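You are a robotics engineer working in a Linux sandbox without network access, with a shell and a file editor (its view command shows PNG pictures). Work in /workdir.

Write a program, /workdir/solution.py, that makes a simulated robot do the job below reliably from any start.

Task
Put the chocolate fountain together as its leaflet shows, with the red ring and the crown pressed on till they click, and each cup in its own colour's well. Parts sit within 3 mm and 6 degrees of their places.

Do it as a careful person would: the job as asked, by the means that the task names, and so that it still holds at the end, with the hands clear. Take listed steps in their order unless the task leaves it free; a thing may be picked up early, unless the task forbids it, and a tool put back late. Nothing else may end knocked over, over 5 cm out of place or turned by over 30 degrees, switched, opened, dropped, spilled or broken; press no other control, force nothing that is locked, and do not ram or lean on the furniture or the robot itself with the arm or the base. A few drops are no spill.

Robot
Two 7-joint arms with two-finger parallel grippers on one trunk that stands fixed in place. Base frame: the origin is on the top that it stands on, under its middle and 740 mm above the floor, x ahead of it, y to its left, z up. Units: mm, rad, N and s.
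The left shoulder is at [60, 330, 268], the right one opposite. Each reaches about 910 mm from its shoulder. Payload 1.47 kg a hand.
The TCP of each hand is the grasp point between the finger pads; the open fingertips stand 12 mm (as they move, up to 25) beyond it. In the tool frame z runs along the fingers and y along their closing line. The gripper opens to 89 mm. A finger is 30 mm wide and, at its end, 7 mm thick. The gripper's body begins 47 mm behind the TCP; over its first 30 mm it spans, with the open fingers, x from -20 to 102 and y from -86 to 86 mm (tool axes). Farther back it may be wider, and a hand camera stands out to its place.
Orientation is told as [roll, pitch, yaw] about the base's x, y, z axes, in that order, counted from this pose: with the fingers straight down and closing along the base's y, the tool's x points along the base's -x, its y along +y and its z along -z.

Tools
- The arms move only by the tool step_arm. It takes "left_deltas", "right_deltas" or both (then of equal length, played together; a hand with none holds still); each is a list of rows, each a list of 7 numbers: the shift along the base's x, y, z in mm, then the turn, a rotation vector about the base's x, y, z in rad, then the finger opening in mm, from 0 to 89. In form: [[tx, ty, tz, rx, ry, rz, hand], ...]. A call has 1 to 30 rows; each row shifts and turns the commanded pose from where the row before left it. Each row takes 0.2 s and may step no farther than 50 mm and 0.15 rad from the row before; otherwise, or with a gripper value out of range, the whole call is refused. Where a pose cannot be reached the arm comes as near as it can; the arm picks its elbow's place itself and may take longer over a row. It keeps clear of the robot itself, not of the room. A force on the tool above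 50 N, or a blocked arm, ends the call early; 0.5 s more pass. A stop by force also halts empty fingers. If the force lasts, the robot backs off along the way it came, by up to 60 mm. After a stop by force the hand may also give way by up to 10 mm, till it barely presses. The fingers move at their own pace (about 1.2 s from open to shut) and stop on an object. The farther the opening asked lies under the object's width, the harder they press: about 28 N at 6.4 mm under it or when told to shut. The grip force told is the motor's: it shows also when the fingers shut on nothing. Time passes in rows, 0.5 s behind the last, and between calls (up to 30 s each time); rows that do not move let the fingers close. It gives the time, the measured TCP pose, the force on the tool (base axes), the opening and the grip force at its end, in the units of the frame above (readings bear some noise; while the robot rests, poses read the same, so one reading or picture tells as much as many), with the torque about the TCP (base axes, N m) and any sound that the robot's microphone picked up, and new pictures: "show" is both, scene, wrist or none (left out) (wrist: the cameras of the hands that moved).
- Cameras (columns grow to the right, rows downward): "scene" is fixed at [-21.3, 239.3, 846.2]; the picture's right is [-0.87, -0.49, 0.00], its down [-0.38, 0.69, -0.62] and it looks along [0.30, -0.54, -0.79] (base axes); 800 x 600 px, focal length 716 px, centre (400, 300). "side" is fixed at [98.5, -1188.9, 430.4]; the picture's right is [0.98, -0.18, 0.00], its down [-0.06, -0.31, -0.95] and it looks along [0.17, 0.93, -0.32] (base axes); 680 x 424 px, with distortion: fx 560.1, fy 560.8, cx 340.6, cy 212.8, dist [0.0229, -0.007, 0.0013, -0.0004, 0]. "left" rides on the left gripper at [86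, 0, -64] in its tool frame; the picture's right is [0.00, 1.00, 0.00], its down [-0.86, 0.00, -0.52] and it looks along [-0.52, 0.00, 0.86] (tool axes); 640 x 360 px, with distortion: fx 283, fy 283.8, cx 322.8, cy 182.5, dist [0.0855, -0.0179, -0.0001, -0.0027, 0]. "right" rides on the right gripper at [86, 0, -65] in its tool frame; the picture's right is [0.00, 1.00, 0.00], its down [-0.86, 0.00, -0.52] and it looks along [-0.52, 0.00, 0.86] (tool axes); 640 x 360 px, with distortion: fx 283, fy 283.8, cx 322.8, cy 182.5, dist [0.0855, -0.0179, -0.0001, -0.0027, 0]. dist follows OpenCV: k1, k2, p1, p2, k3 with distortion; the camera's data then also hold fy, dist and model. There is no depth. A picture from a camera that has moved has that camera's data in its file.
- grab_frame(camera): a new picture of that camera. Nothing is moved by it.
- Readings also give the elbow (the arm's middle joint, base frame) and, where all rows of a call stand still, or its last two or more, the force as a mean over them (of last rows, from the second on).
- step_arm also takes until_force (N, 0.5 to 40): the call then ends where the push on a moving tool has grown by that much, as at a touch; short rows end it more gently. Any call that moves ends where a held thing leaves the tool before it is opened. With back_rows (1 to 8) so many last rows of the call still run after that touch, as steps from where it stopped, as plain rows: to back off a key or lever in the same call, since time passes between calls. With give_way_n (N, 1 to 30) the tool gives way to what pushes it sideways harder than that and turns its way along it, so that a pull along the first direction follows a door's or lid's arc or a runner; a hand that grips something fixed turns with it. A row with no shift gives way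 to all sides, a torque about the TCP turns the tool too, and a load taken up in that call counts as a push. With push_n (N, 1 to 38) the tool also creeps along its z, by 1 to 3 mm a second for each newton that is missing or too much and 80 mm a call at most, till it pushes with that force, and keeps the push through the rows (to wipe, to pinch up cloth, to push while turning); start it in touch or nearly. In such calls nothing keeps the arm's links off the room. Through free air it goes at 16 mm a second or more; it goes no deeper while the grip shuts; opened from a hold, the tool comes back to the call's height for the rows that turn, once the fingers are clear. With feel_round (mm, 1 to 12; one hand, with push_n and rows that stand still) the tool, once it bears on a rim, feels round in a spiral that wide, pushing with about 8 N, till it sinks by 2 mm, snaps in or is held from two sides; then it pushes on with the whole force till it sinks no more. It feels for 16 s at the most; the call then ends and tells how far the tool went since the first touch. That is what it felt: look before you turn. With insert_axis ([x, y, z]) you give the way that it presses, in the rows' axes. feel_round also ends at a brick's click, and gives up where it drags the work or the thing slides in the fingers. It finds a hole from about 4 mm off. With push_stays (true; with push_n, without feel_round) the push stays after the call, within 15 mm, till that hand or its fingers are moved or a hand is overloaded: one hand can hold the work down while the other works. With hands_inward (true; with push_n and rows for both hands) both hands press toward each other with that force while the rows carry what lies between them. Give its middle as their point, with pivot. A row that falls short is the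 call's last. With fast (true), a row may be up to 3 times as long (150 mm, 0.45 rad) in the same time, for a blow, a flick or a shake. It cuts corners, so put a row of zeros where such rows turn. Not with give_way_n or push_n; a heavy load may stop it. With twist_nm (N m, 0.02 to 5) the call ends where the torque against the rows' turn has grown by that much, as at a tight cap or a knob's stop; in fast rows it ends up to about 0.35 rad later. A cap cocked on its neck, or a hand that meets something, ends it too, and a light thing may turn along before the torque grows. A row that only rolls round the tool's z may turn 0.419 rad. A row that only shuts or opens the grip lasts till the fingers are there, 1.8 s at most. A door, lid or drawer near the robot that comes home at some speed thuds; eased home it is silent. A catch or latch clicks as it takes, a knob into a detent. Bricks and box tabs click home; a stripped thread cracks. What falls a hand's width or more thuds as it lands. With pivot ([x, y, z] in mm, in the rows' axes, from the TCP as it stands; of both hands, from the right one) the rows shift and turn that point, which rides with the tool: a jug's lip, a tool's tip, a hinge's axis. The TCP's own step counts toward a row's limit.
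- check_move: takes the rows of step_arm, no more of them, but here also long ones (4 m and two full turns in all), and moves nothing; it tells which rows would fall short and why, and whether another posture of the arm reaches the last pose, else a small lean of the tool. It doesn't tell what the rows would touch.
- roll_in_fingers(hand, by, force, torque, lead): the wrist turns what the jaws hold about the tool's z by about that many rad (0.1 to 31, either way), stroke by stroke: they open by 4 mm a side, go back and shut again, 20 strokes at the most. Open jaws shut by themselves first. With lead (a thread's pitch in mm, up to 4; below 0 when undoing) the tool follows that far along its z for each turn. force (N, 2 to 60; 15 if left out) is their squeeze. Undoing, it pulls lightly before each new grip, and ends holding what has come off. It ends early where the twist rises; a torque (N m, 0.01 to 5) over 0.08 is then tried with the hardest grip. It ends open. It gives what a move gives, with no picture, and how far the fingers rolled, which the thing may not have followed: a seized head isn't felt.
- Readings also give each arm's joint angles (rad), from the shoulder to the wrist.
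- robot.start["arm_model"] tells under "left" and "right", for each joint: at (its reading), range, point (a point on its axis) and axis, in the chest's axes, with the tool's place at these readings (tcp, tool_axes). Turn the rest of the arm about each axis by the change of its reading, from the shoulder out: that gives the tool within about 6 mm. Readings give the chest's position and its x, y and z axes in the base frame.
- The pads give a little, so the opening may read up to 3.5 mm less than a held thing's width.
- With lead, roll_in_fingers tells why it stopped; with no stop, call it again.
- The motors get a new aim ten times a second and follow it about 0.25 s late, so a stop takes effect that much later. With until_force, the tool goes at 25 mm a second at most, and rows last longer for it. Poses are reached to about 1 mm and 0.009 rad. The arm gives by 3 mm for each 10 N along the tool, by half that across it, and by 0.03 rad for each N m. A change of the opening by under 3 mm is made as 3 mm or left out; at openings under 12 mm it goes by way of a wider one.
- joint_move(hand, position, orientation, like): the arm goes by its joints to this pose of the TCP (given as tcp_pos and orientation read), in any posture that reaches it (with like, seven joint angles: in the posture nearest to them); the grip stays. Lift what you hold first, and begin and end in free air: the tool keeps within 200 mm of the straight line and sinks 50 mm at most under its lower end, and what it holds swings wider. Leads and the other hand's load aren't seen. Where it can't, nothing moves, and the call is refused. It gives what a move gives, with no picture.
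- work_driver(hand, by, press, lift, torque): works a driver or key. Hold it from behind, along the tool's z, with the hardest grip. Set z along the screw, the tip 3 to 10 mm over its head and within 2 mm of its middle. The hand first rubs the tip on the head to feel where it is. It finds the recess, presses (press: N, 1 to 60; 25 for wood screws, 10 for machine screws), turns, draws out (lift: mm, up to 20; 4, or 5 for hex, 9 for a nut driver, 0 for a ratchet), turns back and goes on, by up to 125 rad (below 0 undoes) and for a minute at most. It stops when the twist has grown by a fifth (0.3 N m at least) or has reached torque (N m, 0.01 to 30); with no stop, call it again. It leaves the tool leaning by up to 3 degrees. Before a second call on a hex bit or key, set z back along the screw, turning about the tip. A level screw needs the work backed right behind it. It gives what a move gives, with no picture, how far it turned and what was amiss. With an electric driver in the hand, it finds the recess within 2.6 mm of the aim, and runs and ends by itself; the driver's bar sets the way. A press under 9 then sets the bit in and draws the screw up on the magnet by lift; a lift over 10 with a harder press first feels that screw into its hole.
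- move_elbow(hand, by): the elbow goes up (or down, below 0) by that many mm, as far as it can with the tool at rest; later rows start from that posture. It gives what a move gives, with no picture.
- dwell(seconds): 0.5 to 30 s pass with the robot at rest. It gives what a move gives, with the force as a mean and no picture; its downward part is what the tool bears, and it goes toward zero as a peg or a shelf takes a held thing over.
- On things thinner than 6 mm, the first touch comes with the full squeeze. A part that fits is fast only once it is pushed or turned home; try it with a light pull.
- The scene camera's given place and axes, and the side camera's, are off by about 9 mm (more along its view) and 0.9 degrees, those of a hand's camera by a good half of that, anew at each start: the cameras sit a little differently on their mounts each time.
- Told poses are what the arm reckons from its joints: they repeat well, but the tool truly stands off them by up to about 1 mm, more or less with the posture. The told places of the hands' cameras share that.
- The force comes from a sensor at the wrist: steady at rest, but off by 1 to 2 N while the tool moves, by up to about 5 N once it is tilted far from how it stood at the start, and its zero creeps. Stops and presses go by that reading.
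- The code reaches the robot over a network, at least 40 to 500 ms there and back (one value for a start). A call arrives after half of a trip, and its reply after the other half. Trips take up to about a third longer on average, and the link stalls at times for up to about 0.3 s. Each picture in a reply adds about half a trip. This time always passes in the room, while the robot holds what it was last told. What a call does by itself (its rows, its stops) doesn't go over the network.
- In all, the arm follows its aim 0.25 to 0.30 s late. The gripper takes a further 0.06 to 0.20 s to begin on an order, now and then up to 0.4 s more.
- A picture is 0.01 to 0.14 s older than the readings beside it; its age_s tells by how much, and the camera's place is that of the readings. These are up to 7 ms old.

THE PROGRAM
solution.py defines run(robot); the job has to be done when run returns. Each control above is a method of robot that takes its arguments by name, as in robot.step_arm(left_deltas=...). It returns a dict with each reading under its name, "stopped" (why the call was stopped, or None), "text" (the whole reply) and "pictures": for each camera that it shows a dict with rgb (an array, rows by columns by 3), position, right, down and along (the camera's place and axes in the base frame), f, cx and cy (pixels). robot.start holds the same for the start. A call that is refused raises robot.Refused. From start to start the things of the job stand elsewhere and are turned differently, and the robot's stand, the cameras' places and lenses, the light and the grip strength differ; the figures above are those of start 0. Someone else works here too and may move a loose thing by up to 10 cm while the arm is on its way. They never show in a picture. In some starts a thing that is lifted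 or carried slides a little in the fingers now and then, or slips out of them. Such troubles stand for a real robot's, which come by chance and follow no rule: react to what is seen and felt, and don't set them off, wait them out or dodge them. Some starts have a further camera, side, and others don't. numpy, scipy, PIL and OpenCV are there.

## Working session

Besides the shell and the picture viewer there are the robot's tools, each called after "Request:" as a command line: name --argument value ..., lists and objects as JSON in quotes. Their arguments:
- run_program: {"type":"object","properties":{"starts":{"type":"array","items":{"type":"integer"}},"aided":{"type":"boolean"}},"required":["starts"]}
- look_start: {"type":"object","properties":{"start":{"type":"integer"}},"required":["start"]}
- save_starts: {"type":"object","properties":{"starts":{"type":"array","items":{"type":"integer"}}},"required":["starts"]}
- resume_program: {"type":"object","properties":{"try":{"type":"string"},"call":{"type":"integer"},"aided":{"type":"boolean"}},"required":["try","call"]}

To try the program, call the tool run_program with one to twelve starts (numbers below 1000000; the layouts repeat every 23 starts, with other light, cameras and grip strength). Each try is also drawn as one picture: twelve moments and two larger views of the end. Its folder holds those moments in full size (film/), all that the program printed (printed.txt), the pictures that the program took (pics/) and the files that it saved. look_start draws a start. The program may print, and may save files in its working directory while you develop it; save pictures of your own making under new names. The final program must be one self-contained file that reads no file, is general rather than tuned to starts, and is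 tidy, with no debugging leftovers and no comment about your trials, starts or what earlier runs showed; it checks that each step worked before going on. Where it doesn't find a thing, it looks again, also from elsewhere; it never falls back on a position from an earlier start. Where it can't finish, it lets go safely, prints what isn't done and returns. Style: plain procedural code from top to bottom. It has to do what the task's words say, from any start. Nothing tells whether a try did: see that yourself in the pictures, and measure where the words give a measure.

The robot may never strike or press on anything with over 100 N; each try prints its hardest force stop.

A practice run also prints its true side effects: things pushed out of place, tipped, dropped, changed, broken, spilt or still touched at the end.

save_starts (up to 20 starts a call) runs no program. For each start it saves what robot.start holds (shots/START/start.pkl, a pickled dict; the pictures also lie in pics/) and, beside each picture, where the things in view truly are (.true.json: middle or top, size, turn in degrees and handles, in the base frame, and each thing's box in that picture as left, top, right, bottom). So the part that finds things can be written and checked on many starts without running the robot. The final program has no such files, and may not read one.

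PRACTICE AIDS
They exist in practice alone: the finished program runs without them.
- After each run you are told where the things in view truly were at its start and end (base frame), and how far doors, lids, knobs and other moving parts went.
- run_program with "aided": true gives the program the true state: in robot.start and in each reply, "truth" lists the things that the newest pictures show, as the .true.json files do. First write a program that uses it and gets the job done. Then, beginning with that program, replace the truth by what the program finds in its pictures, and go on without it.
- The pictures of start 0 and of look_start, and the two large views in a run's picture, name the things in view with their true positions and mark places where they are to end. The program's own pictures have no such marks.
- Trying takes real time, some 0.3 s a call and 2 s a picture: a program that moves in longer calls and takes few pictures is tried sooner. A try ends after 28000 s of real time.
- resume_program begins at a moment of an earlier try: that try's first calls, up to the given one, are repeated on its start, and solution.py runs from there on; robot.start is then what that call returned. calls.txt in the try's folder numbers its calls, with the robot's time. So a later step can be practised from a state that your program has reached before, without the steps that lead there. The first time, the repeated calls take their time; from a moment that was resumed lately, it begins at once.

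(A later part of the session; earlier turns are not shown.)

```bash
cd /workdir && cat src/b_vision.py
```

```text
from a_motion import *  # DEV

# ---------------------------------------------------------------- the parts' shapes

# Sections (radius, height) of the turned parts; each begins with the inner and outer edge of its upper rim.
SECTION = {
    "base": [(17, 75), (17, 50), (58, 50), (62.5, 0), (0, 0), (0, 75)],
    "well": [(20.4, 19), (24.2, 19), (24, 0), (0, 0), (0, 11), (20.3, 11)],
    "bowl": [(63, 28), (66, 28), (63.5, 11.5), (53, 0), (21, 0), (17.2, 4), (17.2, 16), (21, 16), (21, 4), (49, 4),
             (60.5, 14)],
    "ring": [(17.2, 9.5), (22, 9), (21.6, 0), (17.2, 1)],
    "auger": [(4, 122), (4, 102), (5.5, 102), (5.5, 14), (12.5, 14), (12.5, 0), (0, 0), (0, 122)],
    "tower": [(14.3, 136), (17.3, 135), (17.3, 111), (20.3, 110.5), (20.3, 83), (23.3, 82.5), (23.3, 53), (26.3, 52),
              (26.2, 0), (14.3, 0)],
    "large tier": [(23.9, 27), (27.3, 27), (27.3, 15.5), (48, 9.2), (51.8, 0), (23.9, 12.6)],
    "medium tier": [(20.9, 27), (24.3, 27), (24.3, 15.5), (39, 9.2), (42.8, 0), (20.9, 12.6)],
    "small tier": [(17.9, 27), (21.3, 27), (21.3, 15.5), (31, 9.2), (34.8, 0), (17.9, 12.6)],
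    "crown": [(21.8, 24), (24.9, 24), (21, 12), (21, 0), (18, 0), (7.6, 12), (18, 12.5)],
    "cup": [(16.75, 34), (20.1, 34), (20, 0), (0, 0), (0, 6), (16.75, 6)],
}
BULK = {"base": [(62.5, 50), (17, 87)], "tower": [(26.3, 53), (23.3, 83), (20.3, 111), (17.3, 136)],
        "auger": [(13, 100), (5, 122)], "large tier": [(52, 14), (27.3, 27)], "medium tier": [(43, 14), (24.3, 27)],
        "small tier": [(35, 14), (21.3, 27)]}
SEAT = {"bowl": 50, "ring": 66, "auger": 76, "tower": 54, "large tier": 94, "medium tier": 124, "small tier": 152,
        "crown": 182, "cup": 10.5}
LYING_RADIUS = {"auger": 13, "tower": 26, "cup": 20}
CUPS = ["pink cup", "yellow cup", "teal cup"]
LEAFLET = np.array([166, 210, 265])
WELL_RADIUS, WELL_ANGLES = 94, np.radians([-40, 0, 40])
FLIGHT_RADIUS, FLIGHT_PITCH, FLIGHT_THICKNESS, FLIGHT_ENDS = 13.1, 20, 2.2, (17, 98)


def heading(angle):
    return np.stack([np.cos(angle), np.sin(angle), 0 * np.asarray(angle)], -1)


def pieces_of(name, spin):
    """The turned pieces of a thing: their shapes and where they stand."""
    pieces = [(shape_of(name), np.zeros(3))]
    if name == "base":
        pieces += [("well", WELL_RADIUS * heading(spin + angle)) for angle in WELL_ANGLES]
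        pieces += [(shape_of(part), seat_of(part, spin)) for part in state["fitted"]]
    return pieces


def seat_of(name, spin):
    """Where a part's foot belongs, from the middle of the base's foot."""
    aside = WELL_RADIUS * heading(spin + state["wells"][name]) if name in CUPS else 0
    return aside + SEAT[shape_of(name)] * UP


def shape_of(name):
    return "cup" if name.endswith("cup") else name


def height_of(name):
    return max(z for _, z in SECTION[shape_of(name)])


def inside(shape, points, spin):
    radius, height = np.hypot(points[..., 0], points[..., 1]), points[..., 2]
    drawn = cv2.fillPoly(np.zeros((600, 300), np.uint8), [np.int32(4 * np.array(SECTION[shape]) + [0, 8])], 1)
    solid = drawn[np.int32(4 * height + 8).clip(0, 599), np.int32(4 * radius).clip(0, 299)] > 0
    if shape == "auger":
        wound = height - FLIGHT_PITCH * (np.arctan2(points[..., 1], points[..., 0]) - spin) / (2 * np.pi)
        solid |= (radius < FLIGHT_RADIUS) & (height < FLIGHT_ENDS[1]) & (wound % FLIGHT_PITCH < FLIGHT_THICKNESS)
    return solid


def outline(name, spin, eye):
    """The edges of an upright thing that are seen from the eye: points, tangents, and their shift with its spin."""
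    edges = []
    for shape, at in pieces_of(name, spin):
        section = np.array(SECTION[shape], float)
        towards = eye - at
        for (r, z), (r2, z2) in zip(section, np.roll(section, -1, 0)):
            angle = np.linspace(0, 2 * np.pi, int(9 * np.sqrt(r)), endpoint=False)
            edges.append((at + r * heading(angle) + z * UP, heading(angle + np.pi / 2), np.cross(UP, at)))
            if z - z2 < 8:
                continue
            grazing = (r + (r2 - r) * (towards[2] - z) / (z2 - z)) / (np.hypot(*towards[:2]) + 1e-6)
            for side in (1, -1) if abs(grazing) < 1 else ():
                out = heading(np.arctan2(towards[1], towards[0]) + side * np.arccos(grazing))
                line = np.linspace(r * out + z * UP, r2 * out + z2 * UP, int((z - z2) / 4) + 2)
                edges.append((at + line[1:-1], line[1] - line[0], np.cross(UP, at)))
    if name == "auger":
        height, rise = np.arange(*FLIGHT_ENDS, 0.6), FLIGHT_PITCH / (2 * np.pi)
        angle = spin + height / rise
        for lift in (0, FLIGHT_THICKNESS):
            edges.append((FLIGHT_RADIUS * heading(angle) + (height[:, None] + lift) * UP,
                          heading(angle + np.pi / 2) + rise / FLIGHT_RADIUS * UP, -rise * UP))
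    points, tangents, drift = (np.vstack([edge[k] + 0 * edge[0] for edge in edges]) for k in range(3))
    rays = (eye - points) / np.linalg.norm(eye - points, axis=1, keepdims=True)
    seen = np.ones(len(points), bool)
    for shape, at in pieces_of(name, spin):
        along = points[:, None] - at + rays[:, None] * np.arange(1.5, 120, 1.5)[:, None]
        seen &= ~inside(shape, along * [1.02, 1.02, 1], spin).any(1)
    return points[seen], tangents[seen], drift[seen]


def leaflet_outline(spin):
    corners = np.array([(0, -1, 0), (0, 1, 0), (1, 1, 1), (1, -1, 1)]) * LEAFLET @ turn(2, spin).T
    points = np.vstack([np.linspace(a, b, 42)[1:-1] for a, b in zip(corners, np.roll(corners, -1, 0))])
    return points, np.repeat(np.roll(corners, -1, 0) - corners, 40, 0) / 300, np.cross(UP, points)


# ---------------------------------------------------------------- pictures

def edge_field(colours):
    """Edge strength and direction at each pixel, as a vector at twice the angle of the gradient."""
    gx, gy = cv2.Sobel(colours, -1, 1, 0) / 8, cv2.Sobel(colours, -1, 0, 1) / 8
    xx, yy, xy = (product @ np.ones(3, np.float32) for product in (gx * gx, gy * gy, gx * gy))
    return np.dstack([xx - yy, 2 * xy]) / (xx + yy + 0.02 ** 2)[..., None] ** 0.75


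def make_view(picture, tcp, axes, opening):
    colours = cv2.GaussianBlur(np.log(picture["rgb"].astype(np.float32) + 12), (0, 0), 0.7)
    hand = carried(np.vstack([finger_balls(opening) + [0, 0, 0, 1], palm_balls(opening)[[0, 1, 8, 9]]]), tcp, axes)
    return dict(lens=[picture["f"], picture.get("fy", picture["f"]), picture["cx"], picture["cy"]],
                dist=np.array(picture.get("dist", np.zeros(5)), float), eye=np.array(picture["position"], float),
                axes=np.array([picture[k] for k in ("right", "down", "along")], float).T,
                colours=colours, edges=edge_field(colours), hand=hand)


def camera_pose(view, mount=None):
    """The camera's place and axes, corrected for how it sits on its mount."""
    mount = state["mount"] if mount is None else mount
    return view["eye"] + view["axes"] @ mount[:3], view["axes"] @ Rotation.from_rotvec(mount[3:]).as_matrix()


def project(view, points, mount=None):
    eye, axes = camera_pose(view, mount)
    local = (points - eye) @ axes
    x, y = np.moveaxis((local[..., :2] / np.maximum(local[..., 2:], 1)).clip(-1.4, 1.4), -1, 0)
    (k1, k2, p1, p2, k3), (fx, fy, cx, cy), r = view["dist"], view["lens"], x * x + y * y
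    return np.stack([cx + fx * (x * k + 2 * p1 * x * y + p2 * (r + 2 * x * x)),
                     cy + fy * (y * k + p1 * (r + 2 * y * y) + 2 * p2 * x * y)], -1)


def sample(image, pixels):
    return cv2.remap(image, np.atleast_2d(pixels[..., 0]).astype(np.float32),
                     np.atleast_2d(pixels[..., 1]).astype(np.float32), cv2.INTER_LINEAR)


def open_area(view):
    """1 where the picture is not covered by the hand."""
    eye, axes = camera_pose(view)
    area = np.zeros(view["edges"].shape[:2], np.float32)
    area[2:-2, 2:-2] = 1
    depth = (view["hand"][:, :3] - eye) @ axes[:, 2]
    pixels = project(view, view["hand"][:, :3])
    radii = view["lens"][0] * view["hand"][:, 3] / np.maximum(depth, 30)
    for group in (np.r_[:17], np.r_[17:34], np.r_[12:17, 34, 35], np.r_[29:34, 36, 37]):
        rims = pixels[group, None] + radii[group, None, None] * heading(np.arange(12) * np.pi / 6)[:, :2]
        cv2.fillConvexPoly(area, cv2.convexHull(np.int32(rims.reshape(-1, 2))), 0)
    if "load" in view:
        cv2.fillConvexPoly(area, cv2.convexHull(np.int32(project(view, view["load"]))), 0)
    return area


def pivot_of(name):
    return 0.7 * SECTION.get(shape_of(name), [(0, 0)])[0][1] * UP


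def posed(name, place, change):
    """A place (origin, axes, spin) shifted along and tilted about its own axes, and spun."""
    origin, axes, spin = place
    tilted = axes @ turn(0, change[3]) @ turn(1, change[4])
    return origin + axes @ change[:3] + (axes - tilted) @ pivot_of(name), tilted, spin + change[5]


def expected_edges(view, name, place):
    """Where a thing's edges should show, their directions, and how they move with its place."""
    origin, axes, spin = place
    eye = (camera_pose(view)[0] - origin) @ axes
    points, tangents, drift = leaflet_outline(spin) if name == "leaflet" else outline(name, spin, eye)
    pixels = project(view, origin + points @ axes.T)
    shifts = [tangents, *np.eye(3), *np.cross(np.eye(3)[:2, None], points - pivot_of(name)), drift]
    moves = np.array([project(view, origin + (points + 1e-3 * s) @ axes.T) - pixels for s in shifts]) / 1e-3
    angle = 2 * np.arctan2(moves[0, :, 1], moves[0, :, 0])
    seen = sample(open_area(view), pixels)[0] > 0.9
    return pixels[seen], -heading(angle[seen])[:, :2].astype(np.float32), moves[1:, seen], len(pixels)


def edge_support(view, expected, changes):
    """For each change of place and each edge point, how strongly the picture shows that edge."""
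    pixels, directions, moves, _ = expected
    field = sample(view["edges"], np.float32(pixels) + np.tensordot(np.float32(changes), np.float32(moves), 1))
    return field[..., 0] * directions[:, 0] + field[..., 1] * directions[:, 1]


def share_seen(view, expected, change):
    """The share of a thing's edges that show; it counts for less if most are out of sight, unless behind a load."""
    count = len(expected[0]) if "load" in view else max(len(expected[0]), 0.6 * expected[3])
    return np.tanh(edge_support(view, expected, change) / 0.2).sum() / count if len(expected[0]) > 25 else 0


def fit(views, name, place, span):
    """Fits a thing's edges to the pictures, within the span of shifts, tilts and spin.

    Returns its place and, for each picture, the share of its edges that show there."""
    random, span = state["random"], np.array(span, float)
    for scale, count in ((1, 40 * np.prod(1 + span[:3]) * np.prod(1 + 10 * span[3:]) / 5), (0.1, 100)):
        terms = [(view, expected_edges(view, name, place)) for view in views]
        usable = [(view, expected) for view, expected in terms if len(expected[0]) > 25]
        if not usable:
            return place, np.zeros(len(views))
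        changes = random.uniform(-scale, scale, (int(np.clip(count, 100, 12000)), 6)) * span
        for spread in scale * 0.1 * 0.5 ** np.arange(6):
            support = np.hstack([sum(edge_support(*term, some).sum(1) for term in usable)
                                 for some in np.array_split(changes, len(changes) // 1000 + 1)])
            support /= sum(len(expected[0]) for _, expected in usable)
            best = changes[np.argsort(0.03 * ((changes / (span + 1e-9))[:, :5] ** 2).sum(1) - support)[:10]]
            changes = np.vstack([best, np.repeat(best, 15, 0) + random.normal(0, spread, (150, 6)) * span])
        place = posed(name, place, best[0])
    return place, np.array([share_seen(view, expected, best[:1]) for view, expected in terms])


def fit_sparingly(view, name, place, spans):
    """Fits within ever wider spans; a wider one counts only if the thing shows clearly better for it."""
    best, best_share = place, -1
    for span in spans:
        found, (share,) = fit([view], name, place, span)
        if share > best_share + 0.1:
            best, best_share = found, share
    return best, best_share


# ---------------------------------------------------------------- finding things

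TABLE = (-60, 660, -760, 260)
CELL = 1.5
HUES = {"ring": 2, "pink cup": -17, "yellow cup": 47, "teal cup": 177, "base": 20, "tower": 20}
TELLING_EDGES = {"base": (0, 2), "bowl": (0, 1), "ring": (0, 1), "large tier": (0, 1, 3), "medium tier": (0, 1, 3),
                 "small tier": (0, 1, 3), "crown": (0, 1, 5), "cup": (0, 1), "tower": (0, 1), "auger": ()}


def upright(point, spin=0.0):
    return np.array(point, float), np.eye(3), spin


def is_lying(place):
    return place[1][2, 2] < 0.7


def table_colour(views):
    points = np.stack(np.meshgrid(np.arange(100, 430, 8), np.arange(-550, 100, 8), 0), -1).reshape(-1, 3)
    return np.median(np.vstack([sample(view["colours"], project(view, points))[0][
        sample(open_area(view), project(view, points))[0] > 0.9] for view in views]), 0)


def likeness(colours, name):
    """How nearly each colour has the hue of this thing, up to 1; the auger is only lighter than the table."""
    red, green, blue = np.moveaxis(colours - state["table colour"], -1, 0)
    if name == "auger":
        return np.clip(red / 0.4, -0.25, 1)
    a, b = red - (green + blue) / 2, 0.866 * (green - blue)
    off = (np.degrees(np.arctan2(b, a)) - HUES[name] + 180) % 360 - 180
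    return np.clip(np.hypot(a, b) / 0.1 - 1, 0, 1) * np.clip(2 - np.abs(off) / (20 if "teal" in name else 7), 0, 1)


def plan_pixels(view, height):
    """For each cell of the table, the pixel that shows it at this height."""
    xs, ys = np.arange(*TABLE[:2], 8 * CELL), np.arange(*TABLE[2:], 8 * CELL)
    coarse = project(view, np.stack(np.meshgrid(xs + 3.5 * CELL, ys + 3.5 * CELL, height), -1)[:, :, 0])
    return cv2.resize(np.float32(coarse), None, fx=8, fy=8)


def ring_kernel(radius, width=1.0):
    """A thin ring of cells that sums to 1, and twice the angle of each cell."""
    x, y = CELL * np.mgrid[-int(radius / CELL + 3):int(radius / CELL + 3) + 1,
                           -int(radius / CELL + 3):int(radius / CELL + 3) + 1][::-1]
    ring = np.exp(-0.5 * ((np.hypot(x, y) - radius) / width) ** 2)
    return np.float32(ring / ring.sum()), np.float32(2 * np.arctan2(y, x))


def evidence(view, name):
    """For each cell of the table, how much the picture looks as if the thing stood there."""
    section, area, terms = SECTION[shape_of(name)], open_area(view), []
    for radius, height in (section[k] for k in TELLING_EDGES[shape_of(name)]):
        pixels = plan_pixels(view, height)
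        field = edge_field(sample(view["colours"], pixels))
        field *= (sample(area, pixels) / (cv2.magnitude(field[..., 0], field[..., 1]) + 0.15))[..., None]
        ring, angle = ring_kernel(radius)
        terms.append(cv2.filter2D(field[..., 0], -1, ring * np.cos(angle))
                     + cv2.filter2D(field[..., 1], -1, ring * np.sin(angle)))
    if name == "auger":
        light, contrasts = likeness(view["colours"], name), []
        for height in (25, 45, 65, 85):
            pixels = plan_pixels(view, height)
            plan = sample(light, pixels)
            contrast = cv2.filter2D(plan, -1, ring_kernel(5, 3)[0]) - cv2.filter2D(plan, -1, ring_kernel(21, 2)[0])
            contrasts.append(np.tanh(2 * contrast) * sample(area, pixels))
        return (np.mean(contrasts, 0) + np.min(contrasts, 0)) / 2
    score = np.mean(terms, 0)
    if name in HUES:
        hue = likeness(view["colours"], name) * area
        rings = {"base": [(40, 50)], "tower": [(15, 20), (15, 60), (15, 100)]}.get(name, [np.mean(section[:2], 0)])
        score = 0.5 * score + 0.4 * np.min([cv2.filter2D(sample(hue, plan_pixels(view, height)), -1,
                                                         ring_kernel(radius)[0]) for radius, height in rings], 0)
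    return score


def peaks(score, count, taken):
    """The points of the table with the highest scores, outside the cylinders that are taken."""
    for x, y, radius, _ in taken:
        cv2.circle(score, (int((x - TABLE[0]) / CELL), int((y - TABLE[2]) / CELL)), int((radius + 8) / CELL), -1, -1)
    spots = []
    for _ in range(count):
        column, row = cv2.minMaxLoc(score)[3]
        spots.append(np.array([TABLE[0] + CELL * column, TABLE[2] + CELL * row, 0]))
        cv2.circle(score, (column, row), 25, -1, -1)
    return spots


def standing_spots(views, name, slack, count, taken=()):
    """The likeliest points for a thing to stand; the pictures may disagree by the slack."""
    near = cv2.getStructuringElement(cv2.MORPH_ELLIPSE, (2 * int(slack / CELL) + 1,) * 2)
    maps = np.sort([cv2.dilate(evidence(view, name), near) for view in views], 0)
    return peaks(cv2.GaussianBlur(maps[-2:].mean(0), (0, 0), 1 + slack / 4), count, taken)


def lying_places(views, name, taken):
    """For each way that a toppled part may point, the likeliest place for it to lie."""
    radius, half = LYING_RADIUS[shape_of(name)], height_of(name) / 2
    tint, cover = 0, 0.5
    for view in views:
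        pixels, area = plan_pixels(view, radius), open_area(view)
        tint = tint + sample(likeness(view["colours"], name) * area, pixels)
        cover = cover + sample(area, pixels)
    cells, places = CELL * np.stack(np.meshgrid(np.arange(-64, 65), np.arange(-64, 65)), -1), []
    for angle in np.radians(np.arange(0, 360, 15)):
        along, across = np.moveaxis(cells @ turn(2, angle)[:2, :2], -1, 0)
        body = (np.abs(along) < half) & (np.abs(across) < radius - 6)
        margin = np.abs(np.maximum(np.abs(along) - half, np.abs(across) - radius) - 10) < 4
        inner, left, right = (cv2.filter2D(tint / cover, -1, np.float32(part / part.sum()))
                              for part in (body, margin & (across > 0), margin & (across < 0)))
        foot = peaks(inner - np.maximum(left, right), 1, taken)[0] - half * heading(angle) + radius * UP
        places.append((foot, turn(2, angle) @ turn(1, np.pi / 2), 0.0))
    return places


def span_for(name, place, shift):
    """How far a thing that rests on the table may be from this place; the stepped tower can lie aslant."""
    spin = {"auger": np.pi, "base": 0.07, "leaflet": 0.04}.get(name, 0)
    if is_lying(place):
        return [3 * (name == "tower"), shift, shift, 0.02 * shift, 0.1 * (name == "tower"), spin]
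    return [shift, shift, 0, 0, 0, spin]


def hue_share(view, name, place):
    """How much of a thing's upper rim shows its own colour, or no strong colour if it is of steel."""
    if name in ("base", "tower", "auger"):
        return 1
    radius, height = np.mean(SECTION[shape_of(name)][:2], 0)
    pixels = project(view, place[0] + (radius * heading(np.arange(0, 6.2, 0.2)) + height * UP) @ place[1].T)
    seen = sample(open_area(view), pixels)[0] > 0.9
    colours = sample(view["colours"], pixels)[0]
    right = likeness(colours, name) if name in HUES else np.ptp(colours - state["table colour"], axis=1) < 0.25
    return right[seen].sum() / max(seen.sum(), 5)


def quality_of(views, name, place, shares):
    """How well a thing shows, by its edges and its colour, in the two best pictures."""
    return np.mean(sorted(share * min(0.4 + hue_share(view, name, place), 1) for view, share in zip(views, shares))[-2:] or 0)


def rate(views, name, place, shift):
    """Fits a thing that stands upright; returns how well it shows, and its place."""
    place, shares = fit(views, name, place, span_for(name, place, shift))
    return quality_of(views, name, place, shares), place


def least_quality(name, place):
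    """How well a part has to show to count as found; the auger and toppled parts show fewer edges."""
    return 0.45 if name == "auger" or is_lying(place) else 0.58


def shows_top(view, name, place):
    """Whether a thing is seen from above; a view from the side doesn't tell how far off it is."""
    ray = (camera_pose(view)[0] - place[0]) @ place[1] - pivot_of(name)
    return ray[2] > 0.45 * np.linalg.norm(ray)


def note_sightings(views, name, place, shift):
    """Notes the ray along which each picture shows a thing that stands still, to calibrate the camera by."""
    height = 45 if name == "base" else SECTION[shape_of(name)][0][1]
    for view in views:
        found, share = fit([view], name, place, span_for(name, place, shift))
        if share[0] > 0.6 and name != "auger" and not is_lying(place) and shows_top(view, name, place):
            eye, axes = camera_pose(view)
            point = found[0] + height * UP
            state["sightings"].append((f"{name} {state['surveys']}", view["eye"], view["axes"], (point - eye) @ axes, point))


def calibrate():
    """Finds how the camera must sit on its mount for all sightings of each thing to agree."""
    if not state["sightings"]:
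        return
    keys, eyes, axes, rays, points = (np.array(column) for column in zip(*state["sightings"]))
    _, leading, mark = np.unique(keys, return_index=True, return_inverse=True)
    spread = np.hypot(0.4, 0.0015 * np.linalg.norm(rays, axis=1, keepdims=True))

    def errors(x):
        eye = eyes + axes @ x[:3]
        ray = np.einsum("nij,nj->ni", axes, Rotation.from_rotvec(x[3:6] / 500).apply(rays))
        hit = eye[:, :2] + ray[:, :2] * ((points[:, 2] - eye[:, 2]) / ray[:, 2])[:, None]
        return np.r_[((hit - (points[leading, :2] + x[6:].reshape(-1, 2))[mark]) / spread).ravel(), x[:6] / 10]

    x = np.r_[state["mount"] * [1, 1, 1, 500, 500, 500], np.zeros(2 * len(leading))]
    for loss in ("soft_l1", "cauchy"):
        x = least_squares(errors, x, loss=loss, f_scale=2, ftol=1e-5).x
    state["mount"] = x[:6] / [1, 1, 1, 500, 500, 500]
    state["residual"] = np.sqrt(np.median(errors(x) ** 2))  # DEV


def find_base(views):
    spot = standing_spots(views, "base", 9, 1)[0]
    around = np.arange(0, 2 * np.pi, 0.03)
    tint = 0
    for view in views:
        pixels = project(view, spot + WELL_RADIUS * heading(around[:, None] + WELL_ANGLES)[:, :, None] + 19 * UP
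                         + 22 * heading(np.arange(0, 6.2, 0.4))).reshape(len(around), -1, 2)
        colours = sample(view["colours"], pixels)
        tint = tint + sum(likeness(colours, cup) for cup in CUPS).mean(1)
    return upright(spot, around[np.argmax(gaussian_filter1d(tint, 6, mode="wrap"))])


def match_wells(views, base):
    """Which way each cup's well lies from the base's middle well, by the wells' colours."""
    rims = (base[0] + WELL_RADIUS * heading(base[2] + WELL_ANGLES)[:, None] + 19 * UP
            + 22.3 * heading(np.arange(0, 6.2, 0.2)))
    tints = sum(np.array([likeness(sample(view["colours"], project(view, rims)), cup).mean(1) for cup in CUPS])
                for view in views)
    return dict(zip(CUPS, WELL_ANGLES[linear_sum_assignment(-tints)[1]]))


def find_leaflet(views):
    places = [upright((x, y, 0)) for x in range(420, 600, 45) for y in range(-550, -100, 45)]
    fits = [fit(views, "leaflet", place, span_for("leaflet", place, 25)) for place in places]
    return max(fits, key=lambda found: np.sum(found[1] ** 2))


def cylinders_of(name, place):
    """Upright cylinders (x, y, radius, top) that hold a thing."""
    if is_lying(place):
        radius = LYING_RADIUS[shape_of(name)]
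        axis = place[0] + np.linspace(8, height_of(name) - 8, 6)[:, None] * place[1][:, 2]
        return [(x, y, radius, z + radius) for x, y, z in axis]
    found = []
    for shape, at in pieces_of(name, place[2]):
        section = np.array(SECTION[shape], float)
        x, y, z = place[0] + at
        found += [(x, y, *size) for size in BULK.get(shape, [section.max(0)]) + np.array([0, z])]
    return found


def find_lying(views, name, taken):
    """Rates a toppled part at its likeliest place; its ends tell which way it points and how far along it lies."""
    _, (foot, axes, _) = max((rate(views, name, place, 8) for place in lying_places(views, name, taken)), key=first)
    half, reverse = height_of(name) / 2, turn(2, np.pi) @ axes
    middles = foot + (half + np.arange(-30, 31, 10))[:, None] * axes[:, 2]
    return max((rate(views, name, (middle - half * way[:, 2], way, 0.0), 6)
                for middle in middles for way in (axes, reverse)), key=first)


def best_readings(rated, margin):
    """Gives each part its best place, and each spot of the table to the part that shows best there."""
    found = {}
    for quality, place, name in sorted(rated, key=first, reverse=True):
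        vacant = all(np.linalg.norm(place[0] - other[0]) > 35 for other in found.values())
        if quality > least_quality(name, place) + margin and name not in found and vacant:
            found[name] = place
    return found


def find_parts(views, names, taken):
    """Where the named parts are on the table; one that doesn't clearly stand is looked for lying as well."""
    rated = [(*rate(views, name, upright(spot), 6), name)
             for name in names for spot in standing_spots(views, name, 3, 6, taken)]
    clear = best_readings(rated, 0.12)
    taken = taken + [cylinder for name, place in clear.items() for cylinder in cylinders_of(name, place)]
    for name in names:
        if name not in clear and shape_of(name) in LYING_RADIUS:
            rated.append((*find_lying(views, name, taken), name))
    state['rated'] = rated  # DEV
    return best_readings(rated, 0)
```

```bash
cd /workdir && sed -n 1,350p src/c_job.py
```

```text
from b_vision import *  # DEV
from devlog import *  # DEV


# ---------------------------------------------------------------- looking

POLE = (-20, 0, 70, 900)
# Places of the hand camera, 400 mm up, with the way that it faces; between them they show the whole table.
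LOOKOUTS = [(220, -620, 90), (380, -620, 90), (300, -540, 60), (300, -300, 60), (380, -460, 150), (220, 100, 270),
            (300, 180, 270), (380, 100, 270), (300, -60, 300), (220, -460, 270), (380, -140, 0), (220, -220, 60)]
STACK = ["bowl", "ring", "auger", "tower", "large tier", "medium tier", "small tier", "crown"]
YAWS = turn(2, np.radians(np.arange(0, 360, 10)))


def look(robot):
    play(robot, rows_for(np.zeros(3), np.zeros(3), state["opening"], 1), show="wrist")
    reading = state["reading"]
    record(reading)  # DEV
    return make_view(reading["pictures"]["right"], *tool_pose(), reading["right_gripper_width"])


def obstacles(*leave_out):
    things = {**state["loose"], "base": state["base"]}
    return [POLE] + [cylinder for name, place in things.items() if name not in leave_out and place is not None
                     for cylinder in cylinders_of(name, place)]


def fountain_top():
    return max(top for _, _, _, top in cylinders_of("base", state["base"]))


def not_fitted():
    return [name for name in STACK + CUPS if name not in state["fitted"]]


def rise(robot, height):
    """Goes straight up; a stop that only tells of a changed load does not end the move."""
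    goal = tool_pose()[0] + height * UP
    return move_to(robot, goal, step=15) or move_to(robot, goal, step=5)


def rise_clear(robot):
    """Takes the hand straight up above everything that stands on the table."""
    if tool_pose()[0][2] < 190:
        rise(robot, 200 - tool_pose()[0][2])


def views_of_table(robot):
    """Pictures from all the look-outs; anything as tall as the tower may stand anywhere meanwhile."""
    rise_clear(robot)
    set_opening(robot, 0)
    cylinders, views = obstacles() + [(250, -250, 900, 140)], []
    aside = np.radians([0, 15, -15, 30, -30])
    for x, y, facing in LOOKOUTS:
        axes = turn(2, np.radians(facing) + aside) @ turn(1, 0.35) @ FINGERS_DOWN
        if go_to_any(robot, axes, [x, y, 400] - axes @ [86, 0, -65], 0, cylinders, 10 * np.abs(aside)):
            views.append(look(robot))
    return views


def views_of_fountain(robot):
    """Close pictures of the fountain from three sides."""
    rise_clear(robot)
    set_opening(robot, 60)
    views, points = [], np.tile(state["base"][0] + (fountain_top() + 85) * UP, (12, 1))
    for axes in np.split(YAWS @ FINGERS_DOWN, 3):
        if go_to_any(robot, axes, points, 60, obstacles(), np.abs(np.arange(12) - 5.5)):
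            views.append(look(robot))
    return views


def survey(robot):
    """Finds the base, the leaflet and the parts that are not yet fitted; returns its pictures if it found the base."""
    views = views_of_table(robot)
    if len(views) < 2:
        return []
    state["surveys"] += 1
    state["table colour"] = table_colour(views)
    base = state["base"]
    if base is None or rate(views, "base", base, 12)[0] < 0.5:
        base = find_base(views)
    note_sightings(views, "base", base, 16)
    calibrate()
    quality, base = rate(views, "base", base, 12)
    if quality < 0.5:
        return []
    state["base"] = base
    state["loose"] = find_parts(views, not_fitted(), cylinders_of("base", base) + [(*SHOULDER["right"][:2], 60, 0)])
    for name, place in state["loose"].items():
        note_sightings(views, name, place, 5)
    calibrate()
    if not state["wells"]:
        state["wells"] = match_wells(views, base)
        (x, y, _), _, _ = find_leaflet(views)[0]
        state["leaflets"] = [(x - 5, y, LEAFLET[1] + 10), (x - 5, y + 1000, 400)]
    note("survey", len(views), quality, base[0], base[2], state["leaflets"][0], mount())  # DEV
    note("      ", *[f"{n[:2]} {p[0][0]:.0f},{p[0][1]:.0f} {max(q for q, r, m in state['rated'] if r is p):.2f}/{max(q for q, r, m in state['rated'] if r is not p and m == n):.2f}" for n, p in state["loose"].items()])  # DEV
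    return views


def study_base(robot):
    """Measures the base's place from close by, which also settles the camera's calibration; returns the pictures."""
    views = views_of_fountain(robot)
    note_sightings(views, "base", state["base"], 8)
    calibrate()
    state["base"] = fit(views, "base", state["base"], span_for("base", state["base"], 8))[0]
    note("study", len(views), state["base"][0], state["base"][2], mount())  # DEV
    return views


def see_fountain(view):
    """Brings the fountain's place up to date; tells whether it shows near where it was, or is hidden there."""
    if len(expected_edges(view, "base", state["base"])[0]) < 80:
        return True
    place, share = fit_sparingly(view, "base", state["base"], [[2, 2, 0, 0, 0, 0.015], [8, 8, 0, 0, 0, 0.05]])
    note("   fountain", share, place[0] - state["base"][0], place[2] - state["base"][2])  # DEV
    if share > 0.4:
        state["base"] = place
    return share > 0.4


def is_seated(views, name):
    """Whether the pictures show a part on its seat; one that stands too high is noted as loose there."""
    seat = state["base"][0] + seat_of(name, state["base"][2])
    place, shares = fit(views, name, upright(seat), [1.5, 1.5, 25, 0, 0, np.pi * (name == "auger")])
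    quality, over = quality_of(views, name, place, shares), place[0][2] - seat[2]
    note("   seated", quality, place[0] - seat)  # DEV
    if quality > 0.52 and over > 4:
        state["loose"][name] = place
    return quality > 0.4 and -6 < over <= 4


# ---------------------------------------------------------------- holding and carrying

# The width between the pads, and the height of the fingertips over the part's foot.
GRASP = {"base": (34, 55), "bowl": (42, 6), "ring": (44, 1.5), "auger": (25.6, 55), "tower": (40.7, 88),
         "large tier": (54.5, 17), "medium tier": (48.5, 16.5), "small tier": (43, 16.5), "crown": (49.5, 6),
         "cup": (40, 13)}
# How far a part may be from its place in the fingers: if it has stayed, slid down, or slid and tipped.
SLIDES = [[1, 1, 0, 0, 0, 0.1], [1.5, 1.5, 12, 0, 0, 0.4], [6, 2, 12, 0.05, 0.25, 0.4]]
CARRY_HEIGHTS = np.arange(50, 330, 15)


def width_of(name):
    return GRASP[shape_of(name)][0]


def hold_for(name, lean):
    """The place of a part in the tool's frame when the hand takes it at this lean."""
    width, tips = GRASP[shape_of(name)]
    axes = (turn(1, lean) @ FINGERS_DOWN).T
    return tip_reach(width) * UP - (tips + 15 * abs(np.sin(lean))) * axes[:, 2], axes, 0.0


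def tool_for(point, yaw):
    """The tool's pose that brings the held part's foot upright to this point."""
    axes = yaw @ state["hold"][1].T
    return point - axes @ state["hold"][0], axes


def held_place():
    tcp, axes = tool_pose()
    return tcp + axes @ state["hold"][0], axes @ state["hold"][1], state["hold"][2]


def holding(name):
    return abs(state["reading"]["right_gripper_width"] + 1.5 - width_of(name)) < 4


def see_held(view, name, spans):
    """Brings the held part's place in the fingers up to date; tells whether it shows there."""
    spans = np.array(spans) * [shows_top(view, name, held_place()), 1, 1, 1, 1, name == "auger"]
    (origin, part_axes, spin), share = fit_sparingly(view, name, held_place(), spans)
    tcp, axes = tool_pose()
    note("   held", share, (origin - held_place()[0]) @ part_axes, (held_place()[1].T @ part_axes)[0, 2], state["reading"]["right_gripper_width"])  # DEV
    if share > 0.35:
        state["hold"] = (origin - tcp) @ axes, axes.T @ part_axes, spin
    return share > 0.35


def behind_load(view, name):
    """The view with what the held part covers marked as hidden."""
    origin, axes, _ = held_place()
    rims = [(r + 3) * heading(np.arange(0, 6.2, 0.2)) + z * UP for r, z in SECTION[shape_of(name)]]
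    return dict(view, load=origin + np.vstack(rims) @ axes.T)


def load_balls(name):
    """Balls round the held part, in the tool's frame."""
    balls = [(*((r - 6) * heading(angle) + z * UP), 7) for r, z in SECTION[shape_of(name)] if r > 10
             for angle in np.arange(0, 6.2, 0.78)]
    return carried(np.array(balls), *state["hold"][:2])


def table_station(name, point):
    """A part's place on the table, the least and greatest height over it, the opening, and what is in the way."""
    return point, 0, max(height_of(name) - GRASP[shape_of(name)][1] + 50, 100), width_of(name) + 16, obstacles(name)


def free_spot(name, near):
    """A point among the parts' places on the table, with room round it for this part and the hand."""
    points = np.array([(x, y, 0) for x in range(150, 400, 10) for y in range(-600, -50, 10)], float)
    room = gap_to_room(np.c_[points, 0 * points[:, 0]][:, None], obstacles(name))
    from_column = np.linalg.norm((points - SHOULDER["right"])[:, :2], axis=1)
    merit = np.minimum(room, 100) + 0.5 * np.minimum(from_column, 280) - 0.1 * np.linalg.norm(points - near, axis=1)
    return points[np.argmax(merit)]


def seat_station(name):
    """The same for a part's seat. Where the palm would meet the fountain's top, the part is let go that much higher."""
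    seat, opening = state["base"][0] + seat_of(name, state["base"][2]), width_of(name) + 8
    if name in CUPS:
        return seat, 0, 90, opening, [c for c in obstacles(name) if np.hypot(*(seat[:2] - c[:2])) > 5]
    origin, axes, _ = state["hold"]
    palm = (np.array([[-20, 0, -47], [20, 0, -47]]) - origin) @ axes[:, 2]
    top = fountain_top() - seat[2]
    return seat, max(top + 3 - palm.min(), 0), top + 40, opening, obstacles(name, "base")


def plan_station(point, low, high, opening, cylinders, yaws=YAWS):
    """Ways to move the hold up and down at a station: postures at the top, with their yaws, clearances and costs."""
    tcp, axes = tool_for(point, yaws)
    lines = tcp[:, None] + np.linspace(low, high, 4)[:, None] * UP
    q, index, gap, cost = free_postures(axes, lines, opening, cylinders, state["shunned"])
    return q, yaws[index], gap, cost


def shun(yaw):
    """Makes the planner avoid this yaw and those near it."""
    state["shunned"] = state["shunned"] + 12 * (YAWS[:, :, 0] @ yaw[:, 0] > 0.8)


def carry_path(name, start, end):
    """Postures and tool poses that take a part upright and low from one posture to another, over bare table for choice."""
    cylinders, load, along = obstacles(name), load_balls(name), np.linspace(0, 1, 21)
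    q = np.linspace(start, end, len(along))
    origins, frames = link_frames(q)
    column = SHOULDER["right"] * [1, 1, 0]
    x, y, z = (origins[:, 7] + frames[:, 7] @ state["hold"][0] - column).T
    turned = frames[:, 7] @ state["hold"][1]
    yaw = np.unwrap(np.arctan2(turned[:, 1, 0] - turned[:, 0, 1], turned[:, 0, 0] + turned[:, 1, 1]))
    radius, bearing, yaw = (v[0] + along * (v[-1] - v[0]) for v in (np.hypot(x, y), np.arctan2(y, x), yaw))
    ways = []
    for bulge in (0, 50, -50, 100, -100, 150):
        points = column + (radius + bulge * np.sin(np.pi * along))[:, None] * heading(bearing)
        tcp, axes = tool_for(points, turn(2, yaw))
        gaps = hand_clearance(tcp[:, None] + CARRY_HEIGHTS[:, None] * UP, axes[:, None], width_of(name), cylinders, load)
        needed = np.maximum(((gaps < 15) * (CARRY_HEIGHTS + 15)).max(1), np.where(along < 1, CARRY_HEIGHTS[0], z[-1]))
        heights = (needed - 600 * np.maximum(np.abs(along[:, None] - along) - along[1], 0)).max(1)
        over_things = gap_to_room(carried(load, tcp, axes), cylinders) < 8
        if heights.max() <= CARRY_HEIGHTS[-1]:
            risk = np.linalg.norm(np.diff(points, axis=0), axis=1) @ (50 + heights + 150 * over_things)[1:]
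            ways.append((risk, tcp + heights[:, None] * UP, axes))
    for _, tcp, axes in sorted(ways, key=first):
        path, reached = follow(q, tcp, axes)
        smooth = reached.all() and np.abs(np.diff(path, axis=0)).max() < 0.4
        if smooth and arm_clearance(path, width_of(name), cylinders, load).min() > 0:
            return path, tcp, axes
    return None


def plan_carry(name, starts, costs, station):
    """The best carry from one of these postures to a station, or None if there is no room at either end.

    Returns the index of its start, its last posture with that one's yaw and clearance, and its upright path if any."""
    ends, yaws, gaps, end_costs = plan_station(*station)
    cost = joint_distance(starts[:, None], ends) + costs[:, None] + end_costs
    fallback = None
    for _ in range(8 if cost.size else 0):
        i, j = np.unravel_index(np.argmin(cost), cost.shape)
        plan = i, ends[j], yaws[j], gaps[j], carry_path(name, starts[i], ends[j])
        if plan[4] is not None:
            return plan
        fallback = fallback or plan
        cost += 20 * np.outer(joint_distance(starts, starts[i]) < 2.5, joint_distance(ends, ends[j]) < 2.5)
    return fallback


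def plan_grasp(name, point):
    """Chooses a hold that leaves room to take, carry and fit a part; returns the posture and yaw over it, or None."""
    choices = []
    for rank, lean in enumerate((0.7, 0.5, 0.85, -0.7, -0.5, -0.85, 0.3, 0) if name in CUPS else (0, 0.2, -0.2, 0.35, -0.35)):
        state["hold"] = hold_for(name, lean)
        starts, yaws, gaps, costs = plan_station(*table_station(name, point))
        if not len(starts):
            continue
        costs = costs + 0.25 * joint_distance(starts, joints())
        i, room = np.argmin(costs), ENOUGH_ROOM
        if name != "base":
            plan = plan_carry(name, starts, costs, seat_station(name))
            if plan is None:
                continue
            i, room = plan[0], min(plan[3], ENOUGH_ROOM) - 10 * (plan[4] is None)
        choices.append((min(room, gaps[i], 10) - 0.4 * rank, lean, starts[i], yaws[i]))
        if min(room, gaps[i]) > 8:
            break
    if not choices:
        return None
    score, lean, posture, yaw = max(choices, key=first)
    state["hold"] = hold_for(name, lean)
    note(name, "lean", lean, score)  # DEV
    return posture, yaw


def plan_lying_grasp(name, place):
    """The same for a toppled part: the hand leans over its upper end, so that it can turn the part upright."""
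    choices = []
    for rank, lean in enumerate((-0.8, 0.8, -0.65, 0.65, -1, 1, -1.2, 1.2, -1.4, 1.4)):
        origin, axes, spin = hold_for(name, lean)
        state["hold"] = origin - 7 * (abs(lean) - 0.8) * UP, axes, spin
        either_way = place[1] @ turn(2, [0, np.pi])
        q, yaws, gaps, costs = plan_station(*table_station(name, place[0]), either_way)
        if len(q) and len(plan_station(*table_station(name, free_spot(name, place[0])))[0]):
            best = np.argmin(costs + 0.25 * joint_distance(q, joints()))
            choices.append((min(gaps[best], 10) - 0.4 * rank, state["hold"], q[best], yaws[best]))
    if not choices:
        return None
    score, state["hold"], posture, yaw = max(choices, key=first)
    note(name, "lying lean", np.arcsin(state["hold"][1][0, 2]), score)  # DEV
    return posture, yaw


def follow_path(robot, path, tcp, axes):
    """Moves the tool slowly through these poses, and keeps the arm to the postures planned for them."""
    for part in np.array_split(np.arange(len(path)), 5):
        rows, (here, here_axes) = [], tool_pose()
        for k in part:
            rows += rows_for(tcp[k] - here, Rotation.from_matrix(axes[k] @ here_axes.T).as_rotvec(), state["opening"], 20)
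            here, here_axes = tcp[k], axes[k]
        if not play(robot, rows):
            return False
        trace.append((round(float(np.abs(joints() - path[part[-1]]).max()), 2), round(float(np.linalg.norm(tool_pose()[0] - here))), round(float(held_place()[0][2]))))  # DEV
        if links_apart(joints(), path[part[-1]]) > 20:
            step_joints(robot, path[part[-1]])
        if state["reading"]["stopped"] or np.linalg.norm(tool_pose()[0] - here) > 10:
            return False
    return True


def carry(robot, name, station):
    """Takes the held part to the top of a station; returns the yaw at which it got there, or None."""
    plan = plan_carry(name, joints()[None], np.zeros(1), station)
    if plan is None:
        return None
    _, posture, yaw, _, path = plan
    if path is None:
        rise_clear(robot)
        arrived = holding(name) and travel(robot, posture, obstacles(name), load_balls(name))
    else:
        arrived = follow_path(robot, *path)
```

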